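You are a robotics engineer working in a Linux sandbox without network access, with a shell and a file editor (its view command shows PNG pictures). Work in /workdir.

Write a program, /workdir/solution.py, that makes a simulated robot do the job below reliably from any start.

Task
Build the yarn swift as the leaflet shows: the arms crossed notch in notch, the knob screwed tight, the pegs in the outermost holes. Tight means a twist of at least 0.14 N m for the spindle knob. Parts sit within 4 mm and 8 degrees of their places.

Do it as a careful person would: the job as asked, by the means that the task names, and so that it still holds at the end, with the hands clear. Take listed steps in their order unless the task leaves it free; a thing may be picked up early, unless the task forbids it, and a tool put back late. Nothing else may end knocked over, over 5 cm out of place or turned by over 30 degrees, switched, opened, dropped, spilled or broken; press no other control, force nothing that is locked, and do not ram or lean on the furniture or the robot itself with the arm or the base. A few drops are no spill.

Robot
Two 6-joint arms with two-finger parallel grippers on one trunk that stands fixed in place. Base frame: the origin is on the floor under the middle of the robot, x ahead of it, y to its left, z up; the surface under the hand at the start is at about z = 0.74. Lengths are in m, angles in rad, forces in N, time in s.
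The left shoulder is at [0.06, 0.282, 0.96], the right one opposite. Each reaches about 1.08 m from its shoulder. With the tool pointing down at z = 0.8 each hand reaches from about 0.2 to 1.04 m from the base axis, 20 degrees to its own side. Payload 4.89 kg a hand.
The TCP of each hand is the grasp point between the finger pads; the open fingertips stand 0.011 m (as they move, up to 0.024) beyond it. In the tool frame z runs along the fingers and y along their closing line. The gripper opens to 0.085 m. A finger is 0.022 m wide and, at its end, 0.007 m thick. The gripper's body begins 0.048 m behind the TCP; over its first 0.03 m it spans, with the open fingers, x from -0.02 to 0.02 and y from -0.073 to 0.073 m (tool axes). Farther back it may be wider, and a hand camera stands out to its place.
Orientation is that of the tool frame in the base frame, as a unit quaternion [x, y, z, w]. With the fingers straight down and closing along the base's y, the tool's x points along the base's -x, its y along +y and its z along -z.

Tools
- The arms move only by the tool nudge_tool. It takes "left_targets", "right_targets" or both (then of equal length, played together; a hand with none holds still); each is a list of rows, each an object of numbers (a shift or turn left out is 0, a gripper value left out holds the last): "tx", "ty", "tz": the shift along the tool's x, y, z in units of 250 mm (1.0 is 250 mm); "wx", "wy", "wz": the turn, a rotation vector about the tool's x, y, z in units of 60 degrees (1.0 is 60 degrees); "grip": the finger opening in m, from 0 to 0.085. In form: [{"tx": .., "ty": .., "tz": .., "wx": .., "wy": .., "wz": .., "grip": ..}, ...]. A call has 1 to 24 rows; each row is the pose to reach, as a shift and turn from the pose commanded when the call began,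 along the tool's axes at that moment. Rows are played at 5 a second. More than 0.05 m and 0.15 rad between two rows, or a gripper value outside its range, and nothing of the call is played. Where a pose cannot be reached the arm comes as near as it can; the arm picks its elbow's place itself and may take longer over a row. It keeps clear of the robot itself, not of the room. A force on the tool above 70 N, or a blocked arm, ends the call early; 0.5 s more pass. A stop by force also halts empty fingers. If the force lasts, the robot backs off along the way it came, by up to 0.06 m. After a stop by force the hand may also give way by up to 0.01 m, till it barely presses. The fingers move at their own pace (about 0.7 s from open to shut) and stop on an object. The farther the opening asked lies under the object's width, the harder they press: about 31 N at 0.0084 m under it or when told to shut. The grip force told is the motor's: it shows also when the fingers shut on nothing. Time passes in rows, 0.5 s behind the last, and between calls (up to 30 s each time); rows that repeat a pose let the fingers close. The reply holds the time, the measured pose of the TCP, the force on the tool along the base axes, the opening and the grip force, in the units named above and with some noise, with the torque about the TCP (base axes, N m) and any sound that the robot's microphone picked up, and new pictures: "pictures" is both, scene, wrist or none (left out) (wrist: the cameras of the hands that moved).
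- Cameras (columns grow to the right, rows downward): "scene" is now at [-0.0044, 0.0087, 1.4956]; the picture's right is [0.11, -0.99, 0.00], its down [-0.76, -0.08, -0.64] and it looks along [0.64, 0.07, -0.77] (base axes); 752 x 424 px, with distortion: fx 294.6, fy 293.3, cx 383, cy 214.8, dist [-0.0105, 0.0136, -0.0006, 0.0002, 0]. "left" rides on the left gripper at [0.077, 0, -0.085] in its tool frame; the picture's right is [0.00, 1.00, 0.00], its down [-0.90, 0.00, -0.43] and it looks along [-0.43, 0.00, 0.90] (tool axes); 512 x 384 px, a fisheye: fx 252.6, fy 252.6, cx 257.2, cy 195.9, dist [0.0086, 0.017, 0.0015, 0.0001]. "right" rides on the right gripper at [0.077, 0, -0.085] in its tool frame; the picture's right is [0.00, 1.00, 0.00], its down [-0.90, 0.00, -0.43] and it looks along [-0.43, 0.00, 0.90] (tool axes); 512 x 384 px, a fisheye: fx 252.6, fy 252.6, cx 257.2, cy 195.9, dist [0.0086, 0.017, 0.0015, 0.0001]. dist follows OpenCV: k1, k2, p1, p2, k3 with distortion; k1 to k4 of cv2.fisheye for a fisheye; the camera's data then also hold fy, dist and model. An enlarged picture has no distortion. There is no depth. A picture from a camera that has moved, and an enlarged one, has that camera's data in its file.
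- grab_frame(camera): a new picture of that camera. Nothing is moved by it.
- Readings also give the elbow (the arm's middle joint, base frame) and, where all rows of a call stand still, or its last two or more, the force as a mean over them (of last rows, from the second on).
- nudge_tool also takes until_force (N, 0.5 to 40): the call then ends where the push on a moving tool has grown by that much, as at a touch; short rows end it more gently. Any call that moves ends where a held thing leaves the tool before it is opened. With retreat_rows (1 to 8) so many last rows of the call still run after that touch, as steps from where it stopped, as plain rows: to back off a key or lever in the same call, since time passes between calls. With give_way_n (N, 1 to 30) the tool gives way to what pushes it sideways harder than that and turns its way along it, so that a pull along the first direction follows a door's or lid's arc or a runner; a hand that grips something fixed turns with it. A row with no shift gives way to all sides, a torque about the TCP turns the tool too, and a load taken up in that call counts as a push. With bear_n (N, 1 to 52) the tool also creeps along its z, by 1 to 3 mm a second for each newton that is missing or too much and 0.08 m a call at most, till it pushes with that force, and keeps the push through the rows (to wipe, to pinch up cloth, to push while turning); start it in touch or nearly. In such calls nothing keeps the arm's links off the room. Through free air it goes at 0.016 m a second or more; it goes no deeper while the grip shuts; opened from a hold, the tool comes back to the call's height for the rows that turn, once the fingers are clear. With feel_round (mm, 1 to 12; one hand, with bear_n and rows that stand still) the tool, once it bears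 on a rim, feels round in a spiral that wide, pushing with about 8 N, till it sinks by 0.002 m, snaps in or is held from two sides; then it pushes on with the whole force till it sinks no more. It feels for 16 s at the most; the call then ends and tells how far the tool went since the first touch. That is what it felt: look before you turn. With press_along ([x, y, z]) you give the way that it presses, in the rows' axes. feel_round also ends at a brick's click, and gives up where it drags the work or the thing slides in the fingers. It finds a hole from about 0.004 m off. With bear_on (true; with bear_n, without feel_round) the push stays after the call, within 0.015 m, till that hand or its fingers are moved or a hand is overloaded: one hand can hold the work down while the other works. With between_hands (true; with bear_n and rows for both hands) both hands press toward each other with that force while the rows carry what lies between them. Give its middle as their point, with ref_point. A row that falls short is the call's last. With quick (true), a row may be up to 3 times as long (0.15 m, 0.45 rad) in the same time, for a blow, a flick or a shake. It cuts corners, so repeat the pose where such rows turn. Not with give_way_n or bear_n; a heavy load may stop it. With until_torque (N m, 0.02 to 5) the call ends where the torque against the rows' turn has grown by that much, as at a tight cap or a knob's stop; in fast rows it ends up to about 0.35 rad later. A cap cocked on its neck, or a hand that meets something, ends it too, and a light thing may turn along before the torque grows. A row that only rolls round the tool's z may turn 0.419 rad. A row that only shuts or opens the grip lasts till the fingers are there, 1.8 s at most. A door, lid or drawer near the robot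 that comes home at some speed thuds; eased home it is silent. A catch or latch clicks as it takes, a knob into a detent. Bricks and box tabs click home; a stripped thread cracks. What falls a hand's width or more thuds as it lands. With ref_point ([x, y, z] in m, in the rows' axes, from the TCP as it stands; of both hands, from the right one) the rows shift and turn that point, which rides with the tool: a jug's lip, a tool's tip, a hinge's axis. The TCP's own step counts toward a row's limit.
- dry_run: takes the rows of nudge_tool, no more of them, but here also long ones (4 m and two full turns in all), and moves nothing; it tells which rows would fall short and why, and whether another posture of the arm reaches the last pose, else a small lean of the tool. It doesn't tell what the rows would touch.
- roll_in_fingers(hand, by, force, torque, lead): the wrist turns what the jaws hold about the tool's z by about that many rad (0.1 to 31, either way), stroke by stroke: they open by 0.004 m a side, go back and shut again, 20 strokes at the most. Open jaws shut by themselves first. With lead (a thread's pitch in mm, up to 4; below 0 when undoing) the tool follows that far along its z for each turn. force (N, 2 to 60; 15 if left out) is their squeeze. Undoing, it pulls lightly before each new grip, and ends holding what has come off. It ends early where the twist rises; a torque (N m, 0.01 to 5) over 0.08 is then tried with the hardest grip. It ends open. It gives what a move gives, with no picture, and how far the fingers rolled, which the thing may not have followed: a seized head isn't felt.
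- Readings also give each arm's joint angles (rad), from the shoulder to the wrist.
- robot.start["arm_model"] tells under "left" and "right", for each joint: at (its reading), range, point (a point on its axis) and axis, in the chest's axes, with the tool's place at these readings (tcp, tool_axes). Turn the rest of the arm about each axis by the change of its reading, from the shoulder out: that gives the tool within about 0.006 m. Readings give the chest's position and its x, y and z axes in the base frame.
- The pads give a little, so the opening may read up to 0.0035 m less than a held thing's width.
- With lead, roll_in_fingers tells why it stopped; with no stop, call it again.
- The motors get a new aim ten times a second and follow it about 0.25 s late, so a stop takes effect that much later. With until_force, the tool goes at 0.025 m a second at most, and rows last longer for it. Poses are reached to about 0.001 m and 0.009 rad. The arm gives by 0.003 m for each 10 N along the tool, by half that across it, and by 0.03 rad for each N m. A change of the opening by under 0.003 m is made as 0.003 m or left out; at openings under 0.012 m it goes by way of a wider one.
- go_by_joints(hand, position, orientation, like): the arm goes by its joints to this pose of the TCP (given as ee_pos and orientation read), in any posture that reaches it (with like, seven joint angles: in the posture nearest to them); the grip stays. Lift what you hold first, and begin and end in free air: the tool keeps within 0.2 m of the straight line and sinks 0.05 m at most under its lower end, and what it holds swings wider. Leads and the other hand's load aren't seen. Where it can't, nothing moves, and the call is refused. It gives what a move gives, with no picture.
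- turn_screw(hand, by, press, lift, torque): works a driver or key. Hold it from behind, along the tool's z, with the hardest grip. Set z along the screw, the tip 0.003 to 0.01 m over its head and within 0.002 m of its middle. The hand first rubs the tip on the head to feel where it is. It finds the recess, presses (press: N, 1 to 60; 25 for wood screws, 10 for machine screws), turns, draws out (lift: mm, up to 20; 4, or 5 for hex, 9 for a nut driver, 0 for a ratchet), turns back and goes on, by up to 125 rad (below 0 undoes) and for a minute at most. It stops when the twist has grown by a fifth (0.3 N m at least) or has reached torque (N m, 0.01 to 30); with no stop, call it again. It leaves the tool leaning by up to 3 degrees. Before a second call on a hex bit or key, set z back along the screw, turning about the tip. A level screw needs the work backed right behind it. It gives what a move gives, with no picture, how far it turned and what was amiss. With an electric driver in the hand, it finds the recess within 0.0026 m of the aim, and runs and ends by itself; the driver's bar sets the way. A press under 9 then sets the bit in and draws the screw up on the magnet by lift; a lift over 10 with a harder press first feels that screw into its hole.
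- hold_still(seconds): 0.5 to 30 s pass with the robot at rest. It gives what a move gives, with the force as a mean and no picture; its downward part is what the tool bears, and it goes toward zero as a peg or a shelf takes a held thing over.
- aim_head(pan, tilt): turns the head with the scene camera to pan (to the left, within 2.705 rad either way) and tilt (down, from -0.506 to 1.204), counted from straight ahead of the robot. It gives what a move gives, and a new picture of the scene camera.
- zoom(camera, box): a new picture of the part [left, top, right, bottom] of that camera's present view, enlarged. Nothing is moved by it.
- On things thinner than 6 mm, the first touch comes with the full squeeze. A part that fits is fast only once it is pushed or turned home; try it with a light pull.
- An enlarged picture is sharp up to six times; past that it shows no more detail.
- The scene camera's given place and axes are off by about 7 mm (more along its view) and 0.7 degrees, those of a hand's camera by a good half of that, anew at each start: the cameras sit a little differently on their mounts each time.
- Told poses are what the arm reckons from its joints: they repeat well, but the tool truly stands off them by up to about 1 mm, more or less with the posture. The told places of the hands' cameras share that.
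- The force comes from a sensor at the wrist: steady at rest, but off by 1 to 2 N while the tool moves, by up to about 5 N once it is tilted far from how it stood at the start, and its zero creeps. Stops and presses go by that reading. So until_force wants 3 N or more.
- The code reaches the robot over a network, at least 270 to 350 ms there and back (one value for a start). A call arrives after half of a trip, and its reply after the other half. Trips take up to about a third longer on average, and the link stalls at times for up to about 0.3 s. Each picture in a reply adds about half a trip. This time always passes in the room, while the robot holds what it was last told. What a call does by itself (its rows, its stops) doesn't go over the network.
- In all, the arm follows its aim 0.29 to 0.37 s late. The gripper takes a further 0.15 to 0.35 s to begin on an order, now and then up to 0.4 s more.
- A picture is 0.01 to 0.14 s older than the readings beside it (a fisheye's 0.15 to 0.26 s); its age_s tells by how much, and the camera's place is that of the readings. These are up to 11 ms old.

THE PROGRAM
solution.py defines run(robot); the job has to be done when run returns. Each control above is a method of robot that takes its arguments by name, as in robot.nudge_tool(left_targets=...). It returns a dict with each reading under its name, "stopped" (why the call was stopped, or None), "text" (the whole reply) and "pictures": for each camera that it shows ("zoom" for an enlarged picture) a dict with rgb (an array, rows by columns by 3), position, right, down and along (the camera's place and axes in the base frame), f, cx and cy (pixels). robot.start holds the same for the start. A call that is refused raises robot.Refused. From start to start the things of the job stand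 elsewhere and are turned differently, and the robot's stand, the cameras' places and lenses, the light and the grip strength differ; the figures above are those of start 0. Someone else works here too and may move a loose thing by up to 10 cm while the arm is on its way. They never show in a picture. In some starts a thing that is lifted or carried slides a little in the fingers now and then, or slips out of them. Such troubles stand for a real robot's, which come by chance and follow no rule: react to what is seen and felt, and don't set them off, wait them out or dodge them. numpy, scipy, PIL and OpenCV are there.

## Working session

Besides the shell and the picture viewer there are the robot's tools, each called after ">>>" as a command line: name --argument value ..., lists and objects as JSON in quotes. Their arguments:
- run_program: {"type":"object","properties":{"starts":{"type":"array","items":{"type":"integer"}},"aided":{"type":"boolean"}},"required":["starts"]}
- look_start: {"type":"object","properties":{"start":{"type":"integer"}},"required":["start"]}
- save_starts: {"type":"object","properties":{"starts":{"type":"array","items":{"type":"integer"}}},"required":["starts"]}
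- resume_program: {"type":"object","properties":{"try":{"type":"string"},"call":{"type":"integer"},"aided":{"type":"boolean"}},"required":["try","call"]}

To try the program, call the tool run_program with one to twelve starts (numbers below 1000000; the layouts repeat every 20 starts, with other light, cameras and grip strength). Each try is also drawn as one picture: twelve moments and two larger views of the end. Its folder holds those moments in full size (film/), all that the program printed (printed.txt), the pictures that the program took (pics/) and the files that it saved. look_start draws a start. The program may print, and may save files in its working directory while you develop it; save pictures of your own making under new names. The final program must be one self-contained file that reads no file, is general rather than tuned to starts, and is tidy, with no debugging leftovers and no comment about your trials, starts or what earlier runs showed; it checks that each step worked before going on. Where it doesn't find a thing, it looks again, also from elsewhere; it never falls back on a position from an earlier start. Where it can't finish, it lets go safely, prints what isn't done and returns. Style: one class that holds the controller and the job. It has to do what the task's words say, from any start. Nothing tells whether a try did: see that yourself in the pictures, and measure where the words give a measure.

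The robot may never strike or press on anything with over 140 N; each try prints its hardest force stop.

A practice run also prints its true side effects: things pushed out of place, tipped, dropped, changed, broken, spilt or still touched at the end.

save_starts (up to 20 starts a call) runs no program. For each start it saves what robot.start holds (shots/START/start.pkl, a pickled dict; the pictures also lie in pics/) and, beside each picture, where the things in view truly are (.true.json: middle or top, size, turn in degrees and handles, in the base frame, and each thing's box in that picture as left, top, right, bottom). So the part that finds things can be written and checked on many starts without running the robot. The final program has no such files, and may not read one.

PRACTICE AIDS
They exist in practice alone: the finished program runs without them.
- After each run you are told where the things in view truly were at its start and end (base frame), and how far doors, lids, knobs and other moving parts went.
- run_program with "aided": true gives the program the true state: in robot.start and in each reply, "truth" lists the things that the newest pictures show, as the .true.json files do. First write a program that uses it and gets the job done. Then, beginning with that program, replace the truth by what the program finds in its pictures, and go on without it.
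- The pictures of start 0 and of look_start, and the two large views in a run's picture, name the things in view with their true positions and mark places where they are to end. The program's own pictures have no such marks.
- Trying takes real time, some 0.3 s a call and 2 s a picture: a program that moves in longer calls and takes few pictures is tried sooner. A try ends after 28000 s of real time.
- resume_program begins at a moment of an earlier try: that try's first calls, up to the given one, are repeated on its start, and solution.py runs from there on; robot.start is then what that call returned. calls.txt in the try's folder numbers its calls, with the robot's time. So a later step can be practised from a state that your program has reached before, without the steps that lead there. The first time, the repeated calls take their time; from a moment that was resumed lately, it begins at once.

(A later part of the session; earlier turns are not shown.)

>>> run_program --starts '[6,11,12,13,18,19]' --aided true

```text
start 6: the program ran to its end; ended at 1088 s after 410 calls; force stops 0; side effects: none; picture: runs/017_start6/film.png
truly, at the start (base frame, m): swift foot middle [0.66, -0.062, 0.797], turned -90.0 degrees; spindle column middle [0.501, 0.262, 0.767], turned -90.0 degrees; thrust ring middle [0.502, 0.362, 0.749], turned -90.0 degrees; nylon collar middle [0.538, -0.386, 0.749], turned 14.0 degrees; swift arm middle [0.462, -0.057, 0.762], turned -91.0 degrees; swift arm middle [0.512, -0.058, 0.762], turned -91.0 degrees; swift peg middle [0.592, 0.357, 0.791], turned -90.0 degrees; yarn roller middle [0.672, 0.357, 0.772], turned -90.0 degrees; swift peg middle [0.591, 0.267, 0.791], turned -90.0 degrees; yarn roller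 middle [0.671, 0.267, 0.772], turned -90.0 degrees; swift peg middle [0.6, -0.347, 0.791], turned -90.0 degrees; yarn roller middle [0.509, -0.321, 0.772], turned -129.0 degrees; swift peg middle [0.6, -0.437, 0.791], turned -90.0 degrees; yarn roller middle [0.654, -0.4, 0.772], turned -54.0 degrees; spindle knob middle [0.535, -0.489, 0.757], turned -140.0 degrees; spindle parts tray middle [0.592, 0.312, 0.751], turned -90.0 degrees
truly, at the end (base frame, m): swift foot middle [0.66, -0.062, 0.797], turned -90.0 degrees; spindle column middle [0.66, -0.062, 0.784], turned -119.0 degrees; thrust ring middle [0.66, -0.062, 0.811], turned -119.0 degrees; nylon collar middle [0.66, -0.061, 0.837], turned 54.0 degrees; swift arm middle [0.66, -0.062, 0.824], turned -91.0 degrees; swift arm middle [0.66, -0.062, 0.824], turned 0.0 degrees; swift peg middle [0.495, -0.061, 0.861], turned -49.0 degrees; yarn roller middle [0.662, 0.102, 0.866], turned -106.0 degrees; swift peg middle [0.662, 0.103, 0.861], turned -107.0 degrees; yarn roller middle [0.496, -0.061, 0.866], turned -126.0 degrees; swift peg middle [0.825, -0.062, 0.861], turned -74.0 degrees; yarn roller middle [0.66, -0.227, 0.866], turned -116.0 degrees; swift peg middle [0.659, -0.227, 0.861], turned -85.0 degrees; yarn roller middle [0.825, -0.063, 0.866], turned -39.0 degrees; spindle knob middle [0.66, -0.062, 0.854], turned -31.0 degrees; spindle parts tray middle [0.592, 0.312, 0.751], turned -90.0 degrees
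81 -60.74 895.07]
#361 sits roller <[496.18 -60.99 839.29] ax [0.39 1.67] h 179.7 s 0.84> [ 0.61  0.11 -0.02]
#364 grasp roller yaw 0.0 tilt 0.0 [32.  0.] [True, True] 12.0
#367 pick roller <[ 654.71 -400.09  745.49] ax [-0. -0.] h -0.0 s 0.94> [-0.07  0.15  0.58]
#370 gripped 0.0313 [-0.4, -0.4, -0.4] [ 0.31 -0.21  0.18 -2.    2.    6.  ]
#373 in hand roller <[841.86 -59.21 925.04] ax [ 2.72 -3.3 ] h 15.8 s 0.90> change [-0.17 -0.02 -0.05  1.31 -0.36  0.  ] open 0.0313
#373 target peg <[826.02 -62.91 817.3 ] ax [-3.56  1.38] h -0.3 s 0.69> [ 0.14  0.29 -0.01]
#375 inserted -3.3673856543186 [0.1, -0.4, -0.2] [826.3 -63.2 895.1]
#375 inserted -3.3673856543186 [0.1, -0.4, -0.2] [826.3 -63.2 895.1]
#375 inserted -3.3673856543186 [0.1, -0.4, -0.2] [826.3 -63.2 895.1]
#375 inserted -3.3673856543186 [0.1, -0.4, -0.2] [826.3 -63.2 895.1]
#378 sits roller <[825.63 -62.77 839.75] ax [-1.25 -0.67] h -0.3 s 0.83> [0.05 0.14 0.44]
#380 grasp roller yaw 0.0 tilt 0.0 [32.  0.] [True, True] 12.0
#383 pick roller <[ 509.42 -321.07  745.22] ax [-0. -0.] h -0.0 s 0.94> [-0.04 -0.2   0.48]
#386 gripped 0.0316 [0.0, -0.4, -1.0] [-0.08 -0.03 -0.1   2.    0.   -0.  ]
#387 DROP roller 0.0 [ 509.46 -320.99  866.38]
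Trouble with the roller: the roller has left the fingers
#389 TROUBLE
#392   rival <[660.15 -62.69 740.28] ax [0. 0.] h -0.0 s 0.37> <[660.13 -62.72 740.28] ax [0. 0.] h -0.0 s 0.37>
#392 foot <[660.15 -62.69 740.28] ax [0. 0.] h -0.0 s 0.37>
#392 cross <[660.65 -62.84 815.83] ax [-0. -0.] h -0.4 s 0.69>
#395   checked roller 0.79 <[ 509.68 -321.67  744.91] ax [ 0. -0.] h -0.0 s 0.88>
#395 grasp roller yaw 0.0 tilt 0.0 [32.  0.] [True, True] 12.0
#398 pick roller <[ 509.64 -321.42  745.26] ax [-0. -0.] h -0.0 s 0.93> [-0.04  0.25  0.35]
#401 gripped 0.0309 [0.0, -0.2, -0.9] [ 0.04 -0.18 -0.46  2.    0.    2.  ]
#404 in hand roller <[ 675.73 -225.81  925.57] ax [-2.3   0.39] h 5.5 s 0.90> change [ 0.05 -0.12  0.41 -1.58 -0.04  0.  ] open 0.0309
#404 target peg <[ 659.36 -227.36  817.3 ] ax [-2.26  1.22] h -90.4 s 0.63> [-0.14 -0.16 -0.01]
#406 inserted -2.9375887812301826 [-0.6, -0.4, -0.5] [ 659.8 -227.4  895.7]
#406 inserted -2.9375887812301826 [-0.6, -0.4, -0.5] [ 659.8 -227.4  895.7]
#406 inserted -2.9375887812301826 [-0.6, -0.4, -0.5] [ 659.8 -227.4  895.7]
#406 inserted -2.9375887812301826 [-0.6, -0.4, -0.5] [ 659.8 -227.4  895.7]
#409 sits roller <[ 660.02 -227.61  839.71] ax [-1.03 -0.16] h -90.4 s 0.83> [ 0.65 -0.52  0.4 ]
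The swift is built.
real 1776 cpu 133

start 11: the program ran to its end; ended at 484 s after 181 calls; force stops 0; side effects: sw arm0 on the floor; picture: runs/017_start11/film.png
truly, at the start (base frame, m): swift foot middle [0.61, 0.088, 0.797], turned -90.0 degrees; spindle column middle [0.488, 0.392, 0.767], turned -79.0 degrees; thrust ring middle [0.469, 0.49, 0.749], turned -79.0 degrees; nylon collar middle [0.632, -0.335, 0.749], turned -32.0 degrees; swift arm middle [0.41, 0.088, 0.762], turned -90.0 degrees; swift arm middle [0.46, 0.088, 0.762], turned -90.0 degrees; swift peg middle [0.558, 0.502, 0.791], turned -79.0 degrees; yarn roller middle [0.636, 0.518, 0.772], turned -79.0 degrees; swift peg middle [0.576, 0.414, 0.791], turned -79.0 degrees; yarn roller middle [0.654, 0.43, 0.772], turned -79.0 degrees; swift peg middle [0.55, -0.197, 0.791], turned -90.0 degrees; yarn roller middle [0.676, -0.219, 0.772], turned 71.0 degrees; swift peg middle [0.55, -0.287, 0.791], turned -90.0 degrees; yarn roller middle [0.607, -0.265, 0.772], turned 61.0 degrees; spindle knob middle [0.44, -0.254, 0.757], turned -15.0 degrees; swift peg tray middle [0.55, -0.242, 0.751], turned -90.0 degrees
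truly, at the end (base frame, m): swift foot middle [0.61, 0.088, 0.797], turned -90.0 degrees; spindle column middle [0.611, 0.088, 0.784], turned -97.0 degrees; thrust ring middle [0.611, 0.088, 0.811], turned -97.0 degrees; nylon collar middle [0.632, -0.335, 0.749], turned -32.0 degrees; swift arm middle [0.46, 0.088, 0.762], turned -90.0 degrees; swift peg middle [0.558, 0.502, 0.791], turned -79.0 degrees; yarn roller middle [0.636, 0.518, 0.772], turned -79.0 degrees; swift peg middle [0.576, 0.414, 0.791], turned -79.0 degrees; yarn roller middle [0.654, 0.43, 0.772], turned -79.0 degrees; swift peg middle [0.55, -0.197, 0.791], turned -90.0 degrees; yarn roller middle [0.676, -0.219, 0.772], turned 71.0 degrees; swift peg middle [0.55, -0.287, 0.791], turned -90.0 degrees; yarn roller middle [0.607, -0.265, 0.772], turned 61.0 degrees; spindle knob middle [0.44, -0.254, 0.757], turned -15.0 degrees; spindle parts tray middle [0.567, 0.458, 0.751], turned -79.0 degrees; swift peg tray middle [0.55, -0.242, 0.751], turned -90.0 degrees
  ] h 45.1 s 0.68> <[301.44   7.34 765.86] ax [ 676.18 -736.31] h 42.6 s 0.22> [307.53   0.72 766.09]
#155   toppled lower arm <[348.03 145.26 765.34] ax [-998.21   -1.91] h -89.9 s 0.53> <[348.65 146.15 772.2 ] ax [-997.58   -3.97] h -89.7 s 0.28> [339.67 146.12 772.83]
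#156   toppled lower arm <[314.88  20.44 765.41] ax [ 706.96 -706.91] h 45.0 s 0.47> <[309.56  28.1  764.35] ax [ 714.98 -698.73] h 45.7 s 0.31> [315.99  21.81 764.57]
#160   checked peg 0.49 <[488.78  14.27 744.56] ax [ 0. -0.] h 0.0 s 0.20>
#161   checked peg 0.48 <[489.06  18.76 744.43] ax [ 0. -0.] h -0.0 s 0.19>
#162   checked peg 0.43 <[476.92  15.94 743.53] ax [ 0. -0.] h 0.0 s 0.22>
#164   toppled lower arm <[464.5  -12.14 765.07] ax [999.89  -2.81] h 89.8 s 0.56> <[464.56 -10.43 759.29] ax [999.17  26.25] h 91.6 s 0.36> [473.55 -10.19 759.01]
#165   toppled lower arm <[484.33 -93.03 765.82] ax [-908.72  417.32] h -114.7 s 0.52> <[483.51 -95.25 779.83] ax [-872.57  485.52] h -119.1 s 0.37> [475.66 -90.88 780.31]
#166   toppled lower arm <[ 434.72 -100.6   765.86] ax [  4.06 999.66] h 179.8 s 0.50> <[ 435.54 -100.46  772.85] ax [  1.99 999.48] h 179.9 s 0.42> [435.55 -91.47 773.14]
#167   toppled lower arm <[ 538.07 -123.06  765.82] ax [  -2.96 -999.47] h -0.2 s 0.47> <[ 539.81 -125.46  761.03] ax [   6.1  -986.34] h 0.0 s 0.38> [ 539.86 -134.33  759.55]
#172   toppled lower arm <[491.84 175.87 765.37] ax [-999.7    14.54] h -90.8 s 0.72> <[495.47 172.45 778.62] ax [-958.44   -7.48] h -90.0 s 0.20> [486.84 172.38 781.19]
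#173   toppled lower arm <[464.88 175.54 764.95] ax [999.81   0.07] h 90.0 s 0.64> <[465.65 178.94 771.77] ax [998.86 -41.05] h 87.7 s 0.48> [474.63 178.57 771.55]
#174   toppled lower arm <[474.08 236.29 765.6 ] ax [-999.01   -1.06] h -89.9 s 0.62> <[474.52 237.02 772.94] ax [-998.7    -1.26] h -90.0 s 0.38> [465.53 237.01 773.4 ]
#175   toppled lower arm <[474.12 204.55 766.04] ax [-999.     -0.42] h -90.0 s 0.60> <[473.87 207.03 758.77] ax [-998.71   -0.98] h -89.9 s 0.27> [464.88 207.02 759.23]
#179   toppled lower arm <[793.78  96.78 765.75] ax [-28.75 999.55] h -178.4 s 0.41> <[790.63  96.29 770.9 ] ax [-23.6 999.6] h -178.7 s 0.38> [790.41 105.29 771.04]
#180   toppled lower arm <[772.21  92.18 765.69] ax [ 908.08 -418.8 ] h 65.2 s 0.41> <[770.95  87.43 777.2 ] ax [ 923.68 -333.87] h 71.0 s 0.28> [779.27  84.42 778.89]
Stopped: no loose lower arm is to be seen. Not done: lower arm, upper arm, collar, knob, tightening the knob, pegs, rollers.
real 830 cpu 188

start 12: the program ran to its end; ended at 911 s after 271 calls; force stops 0; side effects: none; picture: runs/017_start12/film.png
truly, at the start (base frame, m): swift foot middle [0.61, -0.012, 0.797], turned -90.0 degrees; spindle column middle [0.49, 0.298, 0.767], turned -86.0 degrees; thrust ring middle [0.484, 0.398, 0.749], turned -86.0 degrees; nylon collar middle [0.428, -0.275, 0.749], turned 115.0 degrees; swift arm middle [0.417, -0.01, 0.762], turned -92.0 degrees; swift arm middle [0.467, -0.012, 0.762], turned -92.0 degrees; swift peg middle [0.574, 0.399, 0.791], turned -86.0 degrees; yarn roller middle [0.654, 0.404, 0.772], turned -86.0 degrees; swift peg middle [0.579, 0.309, 0.791], turned -86.0 degrees; yarn roller middle [0.659, 0.314, 0.772], turned -86.0 degrees; swift peg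 middle [0.55, -0.297, 0.791], turned -90.0 degrees; yarn roller middle [0.622, -0.32, 0.772], turned -177.0 degrees; swift peg middle [0.55, -0.387, 0.791], turned -90.0 degrees; yarn roller middle [0.664, -0.397, 0.772], turned 59.0 degrees; spindle knob middle [0.577, -0.435, 0.757], turned -142.0 degrees; spindle parts tray middle [0.577, 0.354, 0.751], turned -86.0 degrees
truly, at the end (base frame, m): swift foot middle [0.61, -0.012, 0.797], turned -90.0 degrees; spindle column middle [0.61, -0.012, 0.784], turned -43.0 degrees; thrust ring middle [0.61, -0.012, 0.811], turned -113.0 degrees; nylon collar middle [0.428, -0.275, 0.749], turned 115.0 degrees; swift arm middle [0.427, -0.01, 0.771], turned -80.0 degrees; swift arm middle [0.467, -0.012, 0.762], turned -91.0 degrees; swift peg middle [0.574, 0.399, 0.791], turned -86.0 degrees; yarn roller middle [0.654, 0.404, 0.772], turned -86.0 degrees; swift peg middle [0.579, 0.309, 0.791], turned -86.0 degrees; yarn roller middle [0.659, 0.314, 0.772], turned -86.0 degrees; swift peg middle [0.55, -0.297, 0.791], turned -90.0 degrees; yarn roller middle [0.622, -0.32, 0.772], turned -177.0 degrees; swift peg middle [0.55, -0.387, 0.791], turned -90.0 degrees; yarn roller middle [0.664, -0.397, 0.772], turned 59.0 degrees; spindle knob middle [0.577, -0.435, 0.757], turned -142.0 degrees; spindle parts tray middle [0.577, 0.354, 0.751], turned -86.0 degrees
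470.55 178.4  774.1 ] ax [ -27.91 -998.44] h -1.6 s 0.00> [470.3  169.41 774.54]
#246   toppled lower arm <[500.04  77.37 766.37] ax [-999.61   24.45] h -91.4 s 0.54> <[499.91  73.5  781.09] ax [-999.71   19.91] h -91.1 s 0.41> [490.91  73.68 781.22]
#249   checked collar 0.47 <[429.77  -9.28 746.51] ax [-0. -0.] h -0.0 s 0.29>
#250   checked collar 0.47 <[471.49 -11.38 745.78] ax [-0.  0.] h 0.0 s 0.38>
#252   toppled lower arm <[563.17 -79.31 765.84] ax [-345.17 -938.54] h -20.2 s 0.57> <[567.48 -70.7  759.63] ax [-371.6  -928.24] h -21.8 s 0.25> [564.14 -79.05 759.48]
#253   toppled lower arm <[428.46   4.52 765.75] ax [-190.91  981.61] h -169.0 s 0.54> <[421.37   3.33 772.81] ax [-187.32  982.3 ] h -169.2 s 0.47> [419.68  12.17 772.82]
#254   toppled lower arm <[442.45 -18.2  765.86] ax [938.6 345. ] h 110.2 s 0.49> <[438.98 -15.54 779.34] ax [968.68 246.5 ] h 104.2 s 0.44> [447.7  -13.32 779.61]
#255   toppled lower arm <[394.5   78.3  765.94] ax [969.24 245.28] h 104.2 s 0.48> <[395.06  81.16 759.  ] ax [972.52 190.31] h 100.9 s 0.45> [403.81  82.87 760.21]
#259   toppled lower arm <[586.84 -83.09 765.5 ] ax [ -95.09 -995.47] h -5.5 s 0.44> <[594.9  -88.52 757.92] ax [-179.98 -952.48] h -10.3 s 0.26> [593.28 -97.1  760.13]
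#260   toppled lower arm <[781.78 -10.6  765.72] ax [999.29  37.58] h 92.2 s 0.43> <[779.21 -10.45 769.53] ax [978.1   42.92] h 92.1 s 0.34> [788.02 -10.07 771.37]
#261   toppled lower arm <[779.59  17.09 765.79] ax [993.78 111.31] h 96.4 s 0.38> <[780.85  17.5  766.91] ax [995.51  48.3 ] h 92.7 s 0.29> [789.81  17.93 767.65]
#265   checked peg 0.44 <[484.72 -70.25 744.84] ax [0. 0.] h -0.0 s 0.20>
#267   toppled lower arm <[ 538.46 -222.59  765.94] ax [   3.58 -999.25] h 0.2 s 0.58> <[ 538.19 -224.7   767.75] ax [   5.79 -989.52] h 0.1 s 0.45> [ 538.24 -233.6   766.45]
#268   toppled lower arm <[ 558.79 -274.97  765.84] ax [-755.33 -655.33] h -49.1 s 0.57> <[ 551.07 -279.85  758.92] ax [-764.95 -644.05] h -49.9 s 0.23> [ 544.18 -285.64  758.86]
#269   toppled lower arm <[ 467.92 -111.89  765.08] ax [999.53 -26.68] h 88.5 s 0.50> <[ 468.54 -111.72  764.56] ax [998.92  23.83] h 91.3 s 0.35> [ 477.53 -111.5   764.21]
#270   toppled lower arm <[ 477.16 -126.53  765.09] ax [-998.63   22.59] h -91.3 s 0.46> <[ 484.73 -130.92  779.67] ax [-985.31   96.46] h -95.5 s 0.13> [ 475.86 -130.05  778.4 ]
Stopped: no loose lower arm is to be seen. Not done: lower arm, upper arm, collar, knob, tightening the knob, pegs, rollers.
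real 1571 cpu 530

start 13: the program ran to its end; ended at 1140 s after 422 calls; force stops 0; side effects: none; picture: runs/017_start13/film.png
truly, at the start (base frame, m): swift foot middle [0.66, -0.062, 0.797], turned -90.0 degrees; spindle column middle [0.523, 0.242, 0.767], turned -94.0 degrees; thrust ring middle [0.529, 0.342, 0.749], turned -94.0 degrees; nylon collar middle [0.47, -0.399, 0.749], turned -173.0 degrees; swift arm middle [0.45, -0.069, 0.762], turned -89.0 degrees; swift arm middle [0.5, -0.068, 0.762], turned -89.0 degrees; swift peg middle [0.619, 0.331, 0.791], turned -94.0 degrees; yarn roller middle [0.699, 0.326, 0.772], turned -94.0 degrees; swift peg middle [0.613, 0.241, 0.791], turned -94.0 degrees; yarn roller middle [0.693, 0.236, 0.772], turned -94.0 degrees; swift peg middle [0.582, -0.356, 0.791], turned -87.0 degrees; yarn roller middle [0.525, -0.335, 0.772], turned 170.0 degrees; swift peg middle [0.586, -0.446, 0.791], turned -87.0 degrees; yarn roller middle [0.471, -0.309, 0.772], turned -61.0 degrees; spindle knob middle [0.641, -0.394, 0.757], turned -13.0 degrees; spindle parts tray middle [0.616, 0.286, 0.751], turned -94.0 degrees
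truly, at the end (base frame, m): swift foot middle [0.66, -0.062, 0.797], turned -90.0 degrees; spindle column middle [0.66, -0.062, 0.784], turned -126.0 degrees; thrust ring middle [0.661, -0.062, 0.811], turned -122.0 degrees; nylon collar middle [0.66, -0.062, 0.837], turned -101.0 degrees; swift arm middle [0.66, -0.062, 0.824], turned -90.0 degrees; swift arm middle [0.66, -0.062, 0.824], turned -180.0 degrees; swift peg middle [0.495, -0.064, 0.861], turned -131.0 degrees; yarn roller middle [0.658, 0.102, 0.866], turned -110.0 degrees; swift peg middle [0.658, 0.103, 0.861], turned -110.0 degrees; yarn roller middle [0.496, -0.064, 0.866], turned -130.0 degrees; swift peg middle [0.66, -0.228, 0.861], turned -82.0 degrees; yarn roller middle [0.825, -0.06, 0.866], turned 173.0 degrees; swift peg middle [0.825, -0.06, 0.861], turned 143.0 degrees; yarn roller middle [0.661, -0.228, 0.866], turned -63.0 degrees; spindle knob middle [0.66, -0.062, 0.854], turned 15.0 degrees; spindle parts tray middle [0.616, 0.286, 0.751], turned -94.0 degrees
0.0, 0.1, 0.7] [495.53 -64.08 895.47]
#373 sits roller <[495.75 -63.85 838.99] ax [-1.49  1.64] h -179.5 s 0.79> [ 0.7  -0.33  0.4 ]
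#376 grasp roller yaw 0.0 tilt 0.0 [32.  0.] [True, True] 12.0
#379 pick roller <[ 524.98 -334.93  744.86] ax [-0. -0.] h -0.0 s 0.93> [-0.18 -0.13  1.17]
#382 gripped 0.0312 [0.9, 0.9, -1.4] [-0.12  0.03 -0.35  4.    6.   -0.  ]
#383 DROP roller 0.0 [ 524.99 -334.91  867.5 ]
Trouble with the roller: the roller has left the fingers
#385 TROUBLE
#388   rival <[659.87 -62.38 739.56] ax [0. 0.] h -0.0 s 0.43> <[659.86 -62.39 739.56] ax [0. 0.] h -0.0 s 0.43>
#388 foot <[659.87 -62.38 739.56] ax [0. 0.] h -0.0 s 0.43>
#388 cross <[659.99 -62.56 814.68] ax [ 0. -0.] h 0.6 s 0.77>
#391   checked roller 0.79 <[ 526.2  -335.62  744.64] ax [-0. -0.] h -0.0 s 0.87>
#391 grasp roller yaw 0.0 tilt 0.0 [32.  0.] [True, True] 12.0
#394 pick roller <[ 525.91 -335.58  744.71] ax [-0. -0.] h -0.0 s 0.93> [-0.29  0.04  0.07]
#397 gripped 0.0296 [0.7, 0.3, -0.9] [ 0.01 -0.12  0.09  2.    4.    4.  ]
#400 in hand roller <[839.92 -56.62 922.37] ax [ 0.35 -3.98] h 16.2 s 0.76> change [-0.29  0.16 -1.84  1.49  0.22 -0.  ] open 0.0292
#400 target peg <[825.18 -60.54 816.58] ax [-3.75 -0.06] h 0.6 s 0.75> [-0.19 -0.22 -0.01]
#402 inserted -3.020385183144847 [0.1, 1.2, -0.8] [826.  -60.6 896.6]
#402 inserted -3.020385183144847 [0.1, 1.2, -0.8] [826.  -60.6 896.6]
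#402 inserted -3.020385183144847 [0.1, 1.2, -0.8] [826.  -60.6 896.6]
#402 inserted -3.020385183144847 [0.1, 1.2, -0.8] [826.  -60.6 896.6]
#405 sits roller <[825.05 -59.99 838.88] ax [-2.65 -0.41] h 0.5 s 0.80> [0.01 0.55 0.29]
#407 grasp roller yaw 0.0 tilt 0.0 [32.  0.] [True, True] 12.0
#410 pick roller <[ 471.  -309.5  744.6] ax [-0. -0.] h -0.0 s 0.93> [0.06 0.14 0.1 ]
#413 gripped 0.0292 [1.1, 0.9, -0.5] [ 0.2   0.4   0.18  2.    0.   -0.  ]
#416 in hand roller <[ 676.63 -225.88  924.7 ] ax [1.56 0.42] h 5.4 s 0.91> change [-0.26  0.15  0.4   2.26 -0.34  0.  ] open 0.0292
#416 target peg <[ 660.9  -227.76  816.58] ax [-2.94  0.15] h -89.5 s 0.77> [-0.82 -0.79 -0.02]
#418 inserted -3.295441687733991 [0.5, 0.6, -0.7] [ 660.9 -227.4  894. ]
#418 inserted -3.295441687733991 [0.5, 0.6, -0.7] [ 660.9 -227.4  894. ]
#418 inserted -3.295441687733991 [0.5, 0.6, -0.7] [ 660.9 -227.4  894. ]
#418 inserted -3.295441687733991 [0.5, 0.6, -0.7] [ 660.9 -227.4  894. ]
#421 sits roller <[ 660.63 -227.23  839.16] ax [-2.77 -0.28] h -89.7 s 0.85> [-0.26 -0.28  0.57]
The swift is built.
real 1959 cpu 147

start 18: the program ran to its end; ended at 1096 s after 412 calls; force stops 0; side effects: none; picture: runs/017_start18/film.png
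truly, at the start (base frame, m): 
truly, at the end (base frame, m): swift foot middle [0.61, -0.112, 0.797], turned -90.0 degrees; spindle column middle [0.61, -0.112, 0.784], turned 83.0 degrees; thrust ring middle [0.61, -0.112, 0.811], turned -110.0 degrees; nylon collar middle [0.61, -0.112, 0.837], turned -57.0 degrees; swift arm middle [0.61, -0.112, 0.824], turned -90.0 degrees; swift arm middle [0.61, -0.112, 0.824], turned 0.0 degrees; swift peg middle [0.61, 0.052, 0.861], turned 102.0 degrees; yarn roller middle [0.444, -0.113, 0.866], turned -111.0 degrees; swift peg middle [0.444, -0.112, 0.861], turned -118.0 degrees; yarn roller middle [0.61, 0.052, 0.866], turned -90.0 degrees; swift peg middle [0.774, -0.113, 0.861], turned -76.0 degrees; yarn roller middle [0.774, -0.113, 0.866], turned 66.0 degrees; swift peg middle [0.61, -0.278, 0.861], turned -67.0 degrees; yarn roller middle [0.61, -0.277, 0.866], turned -139.0 degrees; spindle knob middle [0.61, -0.112, 0.854], turned 52.0 degrees; spindle parts tray middle [0.558, 0.261, 0.751], turned -76.0 degrees
 -0.31]
#374 in hand roller <[ 787.41 -121.    924.41] ax [ 5.48 -1.6 ] h 88.6 s 0.89> change [ 0.25  0.05  0.71  0.33 -0.07 -0.  ] open 0.0317
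#374 target peg <[ 775.   -113.93  816.57] ax [-5.11  2.49] h 0.0 s 0.65> [-0.41 -0.51 -0.01]
#376 inserted -2.764873052385819 [-0.1, 0.4, 0.5] [ 772.51 -113.42  894.06]
#376 inserted -2.764873052385819 [-0.1, 0.4, 0.5] [ 772.51 -113.42  894.06]
#376 inserted -2.764873052385819 [-0.1, 0.4, 0.5] [ 772.51 -113.42  894.06]
#376 inserted -2.764873052385819 [-0.1, 0.4, 0.5] [ 772.51 -113.42  894.06]
#379 sits roller <[ 773.55 -114.28  838.63] ax [-0.22  0.79] h -0.2 s 0.81> [-1.41 -0.34  0.04]
#381 grasp roller yaw 0.0 tilt 0.0 [32.  0.] [True, True] 12.0
#384 pick roller <[625.69 322.1  745.34] ax [-0.  0.] h -0.0 s 0.88> [-0.22 -0.44  0.49]
#387 gripped 0.0296 [-0.3, 0.2, 0.7] [ 0.38 -0.21  0.17  6.    4.    6.  ]
#390 in hand roller <[ 454.43 -121.83  924.97] ax [1.43 5.2 ] h -42.1 s 0.84> change [-0.7   0.21 -0.07 -0.06  0.8   0.  ] open 0.0296
#390 target peg <[ 444.96 -113.64  816.57] ax [-3.07  0.71] h 179.8 s 0.67> [-0.28 -1.05 -0.01]
#392 inserted -1.905793546550627 [0.2, 0.0, 0.8] [ 443.91 -113.72  895.86]
#392 inserted -1.905793546550627 [0.2, 0.0, 0.8] [ 443.91 -113.72  895.86]
#392 inserted -1.905793546550627 [0.2, 0.0, 0.8] [ 443.91 -113.72  895.86]
#392 inserted -1.905793546550627 [0.2, 0.0, 0.8] [ 443.91 -113.72  895.86]
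#395 sits roller <[ 444.18 -113.86  838.89] ax [-1.24  1.47] h -179.9 s 0.81> [-0.78 -0.22  0.31]
#397 grasp roller yaw 0.0 tilt 0.0 [32.  0.] [True, True] 12.0
#400 pick roller <[646.44 234.56 745.07] ax [-0.  0.] h 0.0 s 0.89> [-0.78 -0.44 -0.19]
#403 gripped 0.0291 [-0.3, 0.4, 0.2] [-0.27 -0.07 -0.1   4.    2.    6.  ]
#406   rival <[623.11  45.98 924.49] ax [ 0.69 -0.22] h -22.0 s 0.71> <[623.11  45.98 924.49] ax [ 0.69 -0.22] h -22.0 s 0.71>
#406 in hand roller <[623.11  45.98 924.49] ax [ 0.69 -0.22] h -22.0 s 0.71> change [-0.35 -0.09 -0.48 -0.91 -0.31 -0.  ] open 0.0291
#406 target peg <[610.44  51.55 816.58] ax [-0.4   2.15] h 90.1 s 0.55> [ 0.85 -0.03  0.  ]
#408 inserted -2.988876301785237 [-1.3, -0.1, 0.9] [610.91  51.78 895.46]
#408 inserted -2.988876301785237 [-1.3, -0.1, 0.9] [610.91  51.78 895.46]
#408 inserted -2.988876301785237 [-1.3, -0.1, 0.9] [610.91  51.78 895.46]
#408 inserted -2.988876301785237 [-1.3, -0.1, 0.9] [610.91  51.78 895.46]
#411 sits roller <[609.88  51.09 839.43] ax [-1.99  0.81] h 89.8 s 0.82> [-0.56 -0.68  0.85]
The swift is built.
real 1801 cpu 126

start 19: the program ran to its end; ended at 1077 s after 323 calls; force stops 0; side effects: none; picture: runs/017_start19/film.png
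truly, at the start (base frame, m): 
truly, at the end (base frame, m): swift foot middle [0.66, -0.062, 0.797], turned -90.0 degrees; spindle column middle [0.661, -0.062, 0.784], turned -111.0 degrees; thrust ring middle [0.661, -0.062, 0.811], turned -111.0 degrees; nylon collar middle [0.478, -0.388, 0.749], turned -136.0 degrees; swift arm middle [0.475, -0.062, 0.776], turned -111.0 degrees; swift arm middle [0.504, -0.066, 0.762], turned -89.0 degrees; swift peg middle [0.601, 0.361, 0.791], turned -83.0 degrees; yarn roller middle [0.681, 0.371, 0.772], turned -83.0 degrees; swift peg middle [0.612, 0.272, 0.791], turned -83.0 degrees; yarn roller middle [0.692, 0.282, 0.772], turned -83.0 degrees; swift peg middle [0.6, -0.347, 0.791], turned -90.0 degrees; yarn roller middle [0.667, -0.377, 0.772], turned -24.0 degrees; swift peg middle [0.6, -0.437, 0.791], turned -90.0 degrees; yarn roller middle [0.645, -0.442, 0.772], turned 123.0 degrees; spindle knob middle [0.512, -0.323, 0.757], turned 38.0 degrees; spindle parts tray middle [0.607, 0.317, 0.751], turned -83.0 degrees
h 147.8 s 0.47> <[ 432.14 -256.65  765.63] ax [475.94 879.47] h 151.6 s 0.37> [ 436.43 -248.73  765.59]
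#285   toppled lower arm <[ 478.16 -388.38  765.14] ax [-350.33  936.63] h -159.5 s 0.38> <[ 479.84 -390.9   757.85] ax [-422.58  893.89] h -154.7 s 0.22> [ 476.04 -382.86  759.2 ]
#285 grasp lower arm yaw 69.0 tilt 0.0 [18.    3.89] [True, True] 12.0
#288 pick lower arm <[ 433.53 -231.2   786.29] ax [-929.01  365.46] h -111.3 s 0.54> [ 4.46 -8.62 13.76]
#291 gripped 0.0 [-0.2, -0.1, -0.2] [-0.22  0.23  0.08 -2.7  -3.34 -1.37]
Trouble with the lower arm: the fingers did not shut on the lower arm
#292 TROUBLE
#295 foot <[659.21 -62.22 739.66] ax [ 0. -0.] h -0.0 s 0.80>
#301   checked collar 0.63 <[508.62 -65.28 746.5 ] ax [-0. -0.] h 0.0 s 0.27>
#303   toppled lower arm <[478.27 -78.11 765.68] ax [395.48 918.36] h 156.7 s 0.53> <[472.8  -83.71 764.77] ax [366.26 930.28] h 158.5 s 0.37> [476.1  -75.34 764.95]
#304   toppled lower arm <[481.05 -54.33 765.63] ax [ 27.42 999.57] h 178.4 s 0.51> <[479.68 -53.94 779.58] ax [ 73.47 996.98] h 175.8 s 0.20> [480.34 -44.96 779.81]
#305   toppled lower arm <[610.32   8.84 765.67] ax [-319.89  947.42] h -161.3 s 0.49> <[613.56   0.01 766.24] ax [-230.2   970.17] h -166.7 s 0.15> [611.49   8.74 766.92]
#309   toppled lower arm <[ 508.12 -253.91  765.43] ax [-14.36 999.73] h -179.2 s 0.61> <[ 513.43 -253.84  772.04] ax [-13.7  999.61] h -179.1 s 0.65> [ 513.31 -244.84  772.25]
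#310   toppled lower arm <[ 595.97 -369.65  765.65] ax [845.02 534.7 ] h 122.3 s 0.46> <[ 594.67 -366.8   764.55] ax [859.86 510.54] h 120.7 s 0.25> [ 602.41 -362.21  764.55]
#311   toppled lower arm <[ 693.01 -136.95  765.67] ax [ 621.33 -783.52] h 38.4 s 0.40> <[ 690.75 -138.93  772.02] ax [ 561.9  -824.99] h 34.2 s 0.12> [ 695.8  -146.35  771.48]
#312   toppled lower arm <[ 710.64 -122.11  765.65] ax [ 661.62 -749.78] h 41.4 s 0.39> <[ 711.56 -122.69  760.17] ax [ 656.23 -742.11] h 41.8 s 0.06> [ 717.47 -129.37  758.94]
#312 grasp lower arm yaw 1.0 tilt 0.0 [18.    3.89] [True, True] 6.5
#315 pick lower arm <[ 504.68 -254.67  763.07] ax [-21.92 999.76] h -178.7 s 0.50> [-8.75 -0.83 -8.96]
#318 gripped 0.0 [0.3, 0.0, 0.4] [-0.34  0.67 -0.21 -1.29 -1.82 -2.11]
Trouble with the lower arm: the fingers did not shut on the lower arm
#319 TROUBLE
#322 foot <[659.   -62.3  739.65] ax [ 0. -0.] h -0.0 s 0.81>
Stopped: the lower arm could not be put on. Not done: lower arm, upper arm, collar, knob, tightening the knob, pegs, rollers.
real 1747 cpu 601
```

```bash
cd /workdir && for s in 6 11 12 13 18 19; do echo "== $s"; grep -E "PLAN|DROP|Trouble|Stopped|built|shove|While" runs/017_start$s/printed.txt | cut -c1-200; done; cat pc.py grab.py
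```

```text
== 6
#59 PLAN [('knob', 0), ('lower arm', 0), ('peg', 2), ('roller', 3)]
#100 DROP lower arm 0.0 [462.15 -92.21 870.54]
Trouble with the lower arm: the lower arm has left the fingers
Trouble with the lower arm: the fingers did not shut on the lower arm
#201 DROP knob 0.0 [ 535.76 -489.55  836.34]
Trouble with the knob: the knob has left the fingers
#287 DROP peg 0.0 [592.84 356.37 910.95]
Trouble with the peg: the peg has left the fingers
#387 DROP roller 0.0 [ 509.46 -320.99  866.38]
Trouble with the roller: the roller has left the fingers
The swift is built.
== 11
#58 PLAN [('lower arm', 0), ('upper arm', 0), ('peg', 0), ('roller', 3)]
#99 DROP lower arm 0.0 [410.04  53.25 901.13]
Trouble with the lower arm: the lower arm has left the fingers
Trouble with the lower arm: the place for the lower arm is not where it was
Stopped: no loose lower arm is to be seen. Not done: lower arm, upper arm, collar, knob, tightening the knob, pegs, rollers.
== 12
#57 PLAN [('column', 0), ('lower arm', 0), ('peg', 2), ('roller', 3)]
#64 DROP column 0.0 [489.41 299.03 849.95]
Trouble with the column: the column has left the fingers
#127 DROP lower arm 0.0 [415.43 -44.84 868.11]
Trouble with the lower arm: the lower arm has left the fingers
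Trouble with the lower arm: the lower arm is not where it was
Trouble with the lower arm: the lower arm is not where it was
Trouble with the lower arm: the fingers did not shut on the lower arm
Trouble with the lower arm: the fingers did not shut on the lower arm
Stopped: no loose lower arm is to be seen. Not done: lower arm, upper arm, collar, knob, tightening the knob, pegs, rollers.
== 13
#61 PLAN [('upper arm', 0), ('collar', 0), ('peg', 0), ('roller', 2)]
#120 DROP upper arm 0.0 [ 500.62 -103.37  858.96]
Trouble with the upper arm: the upper arm has left the fingers
#164 DROP collar 0.0 [ 469.75 -398.54  861.79]
Trouble with the collar: the collar has left the fingers
#226 DROP peg 0.0 [ 586.84 -445.81  956.09]
Trouble with the peg: the peg has left the fingers
Trouble with the peg: the fingers did not shut on the peg
#383 DROP roller 0.0 [ 524.99 -334.91  867.5 ]
Trouble with the roller: the roller has left the fingers
The swift is built.
== 18
#59 PLAN [('knob', 0), ('column', 0), ('peg', 3), ('roller', 1)]
#67 DROP column 0.5115558181927348 [547.74  34.88 910.29]
Trouble with the column: the column has left the fingers
#180 DROP knob 0.0 [ 426.19 -422.2   846.74]
Trouble with the knob: the knob has left the fingers
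#284 DROP peg 0.0 [548.17 303.78 923.6 ]
Trouble with the peg: the peg has left the fingers
#345 DROP roller 0.0 [ 602.57 -458.12  880.37]
Trouble with the roller: the roller has left the fingers
The swift is built.
== 19
#61 PLAN [('upper arm', 0), ('lower arm', 0), ('peg', 3), ('roller', 1)]
#104 DROP lower arm 0.0 [ 452.26 -100.89  878.86]
Trouble with the lower arm: the lower arm has left the fingers
Trouble with the lower arm: the fingers met something beside the lower arm
Trouble with the lower arm: the fingers did not shut on the lower arm
Trouble with the lower arm: the fingers did not shut on the lower arm
Trouble with the lower arm: the fingers did not shut on the lower arm
Trouble with the lower arm: the fingers did not shut on the lower arm
Trouble with the lower arm: the fingers did not shut on the lower arm
Trouble with the lower arm: the fingers did not shut on the lower arm
Trouble with the lower arm: the fingers did not shut on the lower arm
Trouble with the lower arm: the fingers did not shut on the lower arm
Stopped: the lower arm could not be put on. Not done: lower arm, upper arm, collar, knob, tightening the knob, pegs, rollers.
"""pc.py RUN cols scale calls... : sheet of the pictures of these calls"""
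import sys,rp,glob,mont
run=glob.glob('runs/%s'%sys.argv[1])[0]; log=rp.load(run)
fs=[f for i in map(int,sys.argv[4:]) for k in log[i][2]['pictures'] for f in glob.glob(f"{run}/pics/{log[i][2]['_id']}_{k}.png")]
mont.mont(fs,'tmp/a.png',int(sys.argv[2]),float(sys.argv[3]))
"""grab.py RUN calls... : the shots that look() made at these calls -> tmp/shots_RUN.pkl (replays with cheap searches cached)"""
import rp,sys,pickle,numpy as np,re
from ctl import *
def shots(run,calls):
    run='runs/'+run; log=rp.load(run); txt=open(run+'/printed.txt').read(); out={}
    ms=[np.array(m.split(),float)*1e-3 for m in re.findall(r'mount \[([^\]]*)\]',txt)][-2:]
    mount={'right':stepped(CAMERA_MOUNT,ms[0][:6]),'left':stepped(CAMERA_MOUNT,ms[1][:6])}
    off={'right':np.zeros(3),'left':ms[0][6:]-ms[1][6:]}
    reading={}
    for i,(n,k,r) in enumerate(log):
        if isinstance(r,dict): reading.update(r)
        if i in calls:
            hand=k['camera']; pic=list(rp.fill(run,i,r)['pictures'].values())[0]
            tool=frame(reading[hand+'_ee_pos']+off[hand],picture_axes(pic)@CAMERA_MOUNT[:3,:3].T)
            shot=make_shot(pic,tool@mount[hand])
            for box in gripper_boxes(reading[hand+'_gripper_width']): mask_out(shot,apply(tool,corners_of(box)))
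            out[i]=(shot,r.get('truth'))
    return out
```

```bash
cd /workdir && sed -n '/^#99 DROP/,/^#150/p' runs/017_start11/printed.txt | cut -c1-220 | head -50; echo; sed -n '/^#127 DROP/,/^#165/p' runs/017_start12/printed.txt | cut -c1-220 | head -50
```

```text
#99 DROP lower arm 0.0 [410.04  53.25 901.13]
#100 TEXT nudge_tool heard: thud
Trouble with the lower arm: the lower arm has left the fingers
#101 TROUBLE
#103 foot <[609.68  86.8  739.74] ax [ 0. -0.] h -0.0 s 0.78>
#106   checked peg 0.51 <[341.21 -23.78 744.83] ax [0. 0.] h 0.0 s 0.35>
#107   checked collar 0.51 <[466.32  89.67 744.69] ax [0. 0.] h -0.0 s 0.37>
#108   checked peg 0.46 <[341.1  -34.82 744.78] ax [ 0. -0.] h -0.0 s 0.30>
#110   rival <[350.59  88.67 742.03] ax [0. 0.] h -103.6 s 0.39> <[349.45  90.86 734.19] ax [ 48.71 -68.32] h -103.8 s 0.79>
#110   rival <[350.36  88.06 740.88] ax [-0.  0.] h -103.6 s 0.54> <[350.7   89.19 729.75] ax [-42.09  25.98] h -103.5 s 0.72>
#110 arm lower arm <[349.45  90.86 734.19] ax [ 48.71 -68.32] h -103.8 s 0.79>
#110 grasp lower arm yaw -104.0 tilt 0.0 [26.    3.89] [True, True] 12.0
#113 pick lower arm <[347.95  86.15 740.81] ax [127.68  18.33] h -103.1 s 0.57> [-1.5  -4.71  6.62]
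#116 gripped 0.0283 [-1.6, -1.3, 6.8] [ 0.04 -0.09 -1.91  3.38 -2.82 -0.8 ]
#119   rival <[639.48  87.71 873.84] ax [-16.38 -13.41] h -90.1 s 0.56> <[639.96  85.79 868.78] ax [ -7.3 -99. ] h -89.4 s 0.59>
#119 in hand lower arm <[639.48  87.71 873.84] ax [-16.38 -13.41] h -90.1 s 0.56> change [ 0.34 -0.83  0.52 17.39 11.29  0.86] open 0.0268
#119 target tip <[610.3   87.91 853.79] ax [-0. -0.] h -0.0 s 0.87> [0.25 0.13 0.01]
#121 inserted 29.3689272860983 [0.5, -0.2, -1.1] [611.65  54.13 871.63]
#122 resync [-1.62 -0.27 11.33 -0.97 -0.04 -0.05] [611.05  52.03 860.33]
#122 inserted 18.018439594054914 [-0.6, -3.8, 0.3] [611.05  52.03 860.33]
#123 inserted 17.464203770125806 [0.6, -2.9, 2.0] [611.15  51.93 859.73]
#124 inserted 17.464203770125806 [1.1, -2.8, 2.2] [611.15  52.03 859.73]
#127   rival <[643.01  84.45 875.49] ax [12.8  -8.41] h -89.8 s 0.30> <[641.02  94.6  879.79] ax [  11.61 -323.53] h -90.5 s 0.76>
#127 in hand lower arm <[641.02  94.6  879.79] ax [  11.61 -323.53] h -90.5 s 0.76> change [ -5.71   1.22   6.8  -13.32 327.18  -5.47] open 0.026
#127 target tip <[602.36  80.09 853.78] ax [0. 0.] h 0.0 s 0.00> [-7.69 -7.69  0.  ]
Trouble with the lower arm: the place for the lower arm is not where it was
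#127 TROUBLE
#132 TEXT nudge_tool heard: thud, thud
#135 foot <[609.69  86.93 739.74] ax [ 0. -0.] h -0.0 s 0.79>
#138 sits lower arm <[610.25  87.41 821.09] ax [ 0.33 -1.64] h -89.9 s 0.05> [ 0.2  -0.37  6.31]
#142   checked collar 0.52 <[469.48  87.64 745.58] ax [-0. -0.] h 0.0 s 0.32>
#143   checked peg 0.48 <[280.25  67.38 744.97] ax [ 0. -0.] h -0.0 s 0.26>
#145   toppled lower arm <[291.66 146.55 765.77] ax [-989.83 -142.16] h -81.8 s 0.62> <[290.76 153.43 759.76] ax [-988.02 -154.29] h -81.1 s 0.37> [281.87 152.05 759.76]
#146   toppled lower arm <[277.77  90.09 765.77] ax [904.49 426.46] h 115.2 s 0.46> <[277.38  97.49 779.86] ax [871.35 490.65] h 119.4 s 0.36> [285.23 101.9  779.9 ]
#147   toppled lower arm <[278.22  19.37 765.85] ax [-855.38  518.  ] h -121.2 s 0.44> <[274.94  22.89 777.75] ax [-878.59  440.78] h -116.7 s 0.13> [267.03  26.85 779.4 ]
#148   toppled lower arm <[244.7    5.25 765.62] ax [ 704.87 -707.25] h 44.9 s 0.41> <[245.23   5.99 765.52] ax [ 664.29 -743.79] h 41.8 s 0.26> [251.21  -0.71 766.19]
#151   checked collar 0.43 <[465.15  87.49 745.88] ax [-0.  0.] h -0.0 s 0.37>
#153   toppled lower arm <[562.82  19.83 765.77] ax [-318.12 -948.05] h -18.5 s 0.69> <[558.49  21.55 778.19] ax [-337.97 -929.49] h -19.8 s 0.15> [555.45  13.18 776.86]
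#154   toppled lower arm <[301.35   6.84 765.75] ax [ 707.85 -706.  ] h 45.1 s 0.68> <[301.44   7.34 765.86] ax [ 676.18 -736.31] h 42.6 s 0.22> [307.53   0.72 766.09]
#155   toppled lower arm <[348.03 145.26 765.34] ax [-998.21   -1.91] h -89.9 s 0.53> <[348.65 146.15 772.2 ] ax [-997.58   -3.97] h -89.7 s 0.28> [339.67 146.12 772.83]
#156   toppled lower arm <[314.88  20.44 765.41] ax [ 706.96 -706.91] h 45.0 s 0.47> <[309.56  28.1  764.35] ax [ 714.98 -698.73] h 45.7 s 0.31> [315.99  21.81 764.57]
#160   checked peg 0.49 <[488.78  14.27 744.56] ax [ 0. -0.] h 0.0 s 0.20>
#161   checked peg 0.48 <[489.06  18.76 744.43] ax [ 0. -0.] h -0.0 s 0.19>
#162   checked peg 0.43 <[476.92  15.94 743.53] ax [ 0. -0.] h 0.0 s 0.22>
#164   toppled lower arm <[464.5  -12.14 765.07] ax [999.89  -2.81] h 89.8 s 0.56> <[464.56 -10.43 759.29] ax [999.17  26.25] h 91.6 s 0.36> [473.55 -10.19 759.01]
#165   toppled lower arm <[484.33 -93.03 765.82] ax [-908.72  417.32] h -114.7 s 0.52> <[483.51 -95.25 779.83] ax [-872.57  485.52] h -119.1 s 0.37> [475.66 -90.88 780.31]
#166   toppled lower arm <[ 434.72 -100.6   765.86] ax [  4.06 999.66] h 179.8 s 0.50> <[ 435.54 -100.46  772.85] ax [  1.99 999.48] h 179.9 s 0.42> [435.55 -91.47 773.14]
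#167   toppled lower arm <[ 538.07 -123.06  765.82] ax [  -2.96 -999.47] h -0.2 s 0.47> <[ 539.81 -125.46  761.03] ax [   6.1  -986.34] h 0.0 s 0.38> [ 539.86 -134.33  759.55]
#172   toppled lower arm <[491.84 175.87 765.37] ax [-999.7    14.54] h -90.8 s 0.72> <[495.47 172.45 778.62] ax [-958.44   -7.48] h -90.0 s 0.20> [486.84 172.38 781.19]
#173   toppled lower arm <[464.88 175.54 764.95] ax [999.81   0.07] h 90.0 s 0.64> <[465.65 178.94 771.77] ax [998.86 -41.05] h 87.7 s 0.48> [474.63 178.57 771.55]

#127 DROP lower arm 0.0 [415.43 -44.84 868.11]
#128 TEXT nudge_tool heard: thud
Trouble with the lower arm: the lower arm has left the fingers
#129 TROUBLE
#132 foot <[609.   -11.9  739.83] ax [ 0. -0.] h -0.0 s 0.76>
#135   checked collar 0.45 <[430.81  -7.31 746.65] ax [-0.  0.] h -0.0 s 0.31>
#136   checked collar 0.44 <[472.52  -9.32 745.53] ax [-0.  0.] h -0.0 s 0.38>
#138   rival <[424.88 -10.28 761.51] ax [-0.  0.] h -78.3 s 0.28> <[428.69  -8.39 752.51] ax [-72.21 -23.51] h -78.5 s 0.53>
#138   rival <[424.93 -10.24 761.3 ] ax [-0.  0.] h -78.3 s 0.30> <[427.46 -18.47 768.76] ax [-197.13   -1.66] h -79.0 s 0.60>
#138 arm upper arm <[427.46 -18.47 768.76] ax [-197.13   -1.66] h -79.0 s 0.60>
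#139   toppled lower arm <[299.35  28.52 765.79] ax [-712.72 -701.44] h -45.5 s 0.64> <[299.06  28.94 765.79] ax [-707.27 -706.94] h -45.0 s 0.39> [292.7   22.58 765.78]
#140   toppled lower arm <[ 346.98 -168.56  765.72] ax [-999.78   -2.32] h -89.9 s 0.59> <[ 346.35 -164.57  757.16] ax [-999.71   -1.75] h -89.9 s 0.39> [ 337.35 -164.58  757.38]
#141   toppled lower arm <[ 346.98 -180.81  765.66] ax [-999.78   -2.41] h -89.9 s 0.41> <[ 346.59 -177.55  764.45] ax [-999.7    -2.09] h -89.9 s 0.39> [ 337.6  -177.57  764.67]
#144   checked collar 0.51 <[430.48  -8.66 745.17] ax [-0.  0.] h -0.0 s 0.25>
#145   checked collar 0.48 <[471.62 -10.93 745.75] ax [-0.  0.] h 0.0 s 0.38>
#147   toppled lower arm <[562.89 -78.73 765.84] ax [-343.01 -939.33] h -20.1 s 0.63> <[564.49 -78.59 768.1 ] ax [-440.3  -894.25] h -26.2 s 0.23> [560.53 -86.63 767.37]
#148   toppled lower arm <[394.05  80.47 765.5 ] ax [992.14 124.69] h 97.2 s 0.44> <[395.23  81.59 758.79] ax [972.64 190.46] h 100.9 s 0.45> [403.99  83.31 759.99]
#149   toppled lower arm <[445.07 -19.74 765.83] ax [912.5  409.07] h 114.1 s 0.44> <[443.89 -14.93 764.1 ] ax [930.8  303.67] h 107.8 s 0.34> [452.26 -12.19 765.94]
#150   toppled lower arm <[ 430.71 -108.78  765.65] ax [972.61 232.31] h 103.4 s 0.40> <[ 431.75 -108.21  764.49] ax [972.48 190.58] h 101.1 s 0.42> [ 440.51 -106.5   765.7 ]
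#155   toppled lower arm <[ 467.93 -111.68  764.63] ax [999.53 -28.89] h 88.3 s 0.50> <[ 468.17 -109.42  757.86] ax [999.2    9.11] h 90.5 s 0.35> [ 477.16 -109.34  757.51]
#156   toppled lower arm <[ 428.11 -198.92  765.58] ax [ 30.51 999.3 ] h 178.3 s 0.49> <[ 426.81 -198.22  756.29] ax [ 21.46 998.18] h 178.8 s 0.22> [ 427.   -189.23  756.8 ]
#157   toppled lower arm <[ 470.99 -184.14  765.63] ax [ 881.59 -472.01] h 61.8 s 0.49> <[ 465.46 -181.9   780.11] ax [ 928.4  -370.61] h 68.2 s 0.35> [ 473.82 -185.24  779.87]
#158   toppled lower arm <[639.85 -77.6  765.93] ax [ 632.85 -774.27] h 39.3 s 0.45> <[639.49 -78.67 770.86] ax [ 682.26 -723.99] h 43.3 s 0.09> [645.63 -85.18 771.78]
#162   toppled lower arm <[780.29 -11.04 765.75] ax [999.05  43.47] h 92.5 s 0.44> <[777.8  -10.75 768.94] ax [973.23  44.68] h 92.2 s 0.34> [786.56 -10.34 770.97]
#163   toppled lower arm <[778.52  15.13 765.95] ax [976.28 216.51] h 102.5 s 0.41> <[775.2   13.31 776.65] ax [937.06 283.36] h 106.5 s 0.27> [783.64  15.86 778.49]
#164   toppled lower arm <[622.74 -85.61 765.81] ax [ 407.53 -913.18] h 24.1 s 0.40> <[622.65 -84.18 756.46] ax [ 389.23 -899.26] h 23.7 s 0.18> [626.15 -92.27 758.25]
#165   toppled lower arm <[781.03 -34.92 765.98] ax [ 992.34 -123.52] h 82.9 s 0.39> <[776.45 -35.99 768.42] ax [969.86 -35.65] h 87.7 s 0.22> [785.17 -36.31 770.59]
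```

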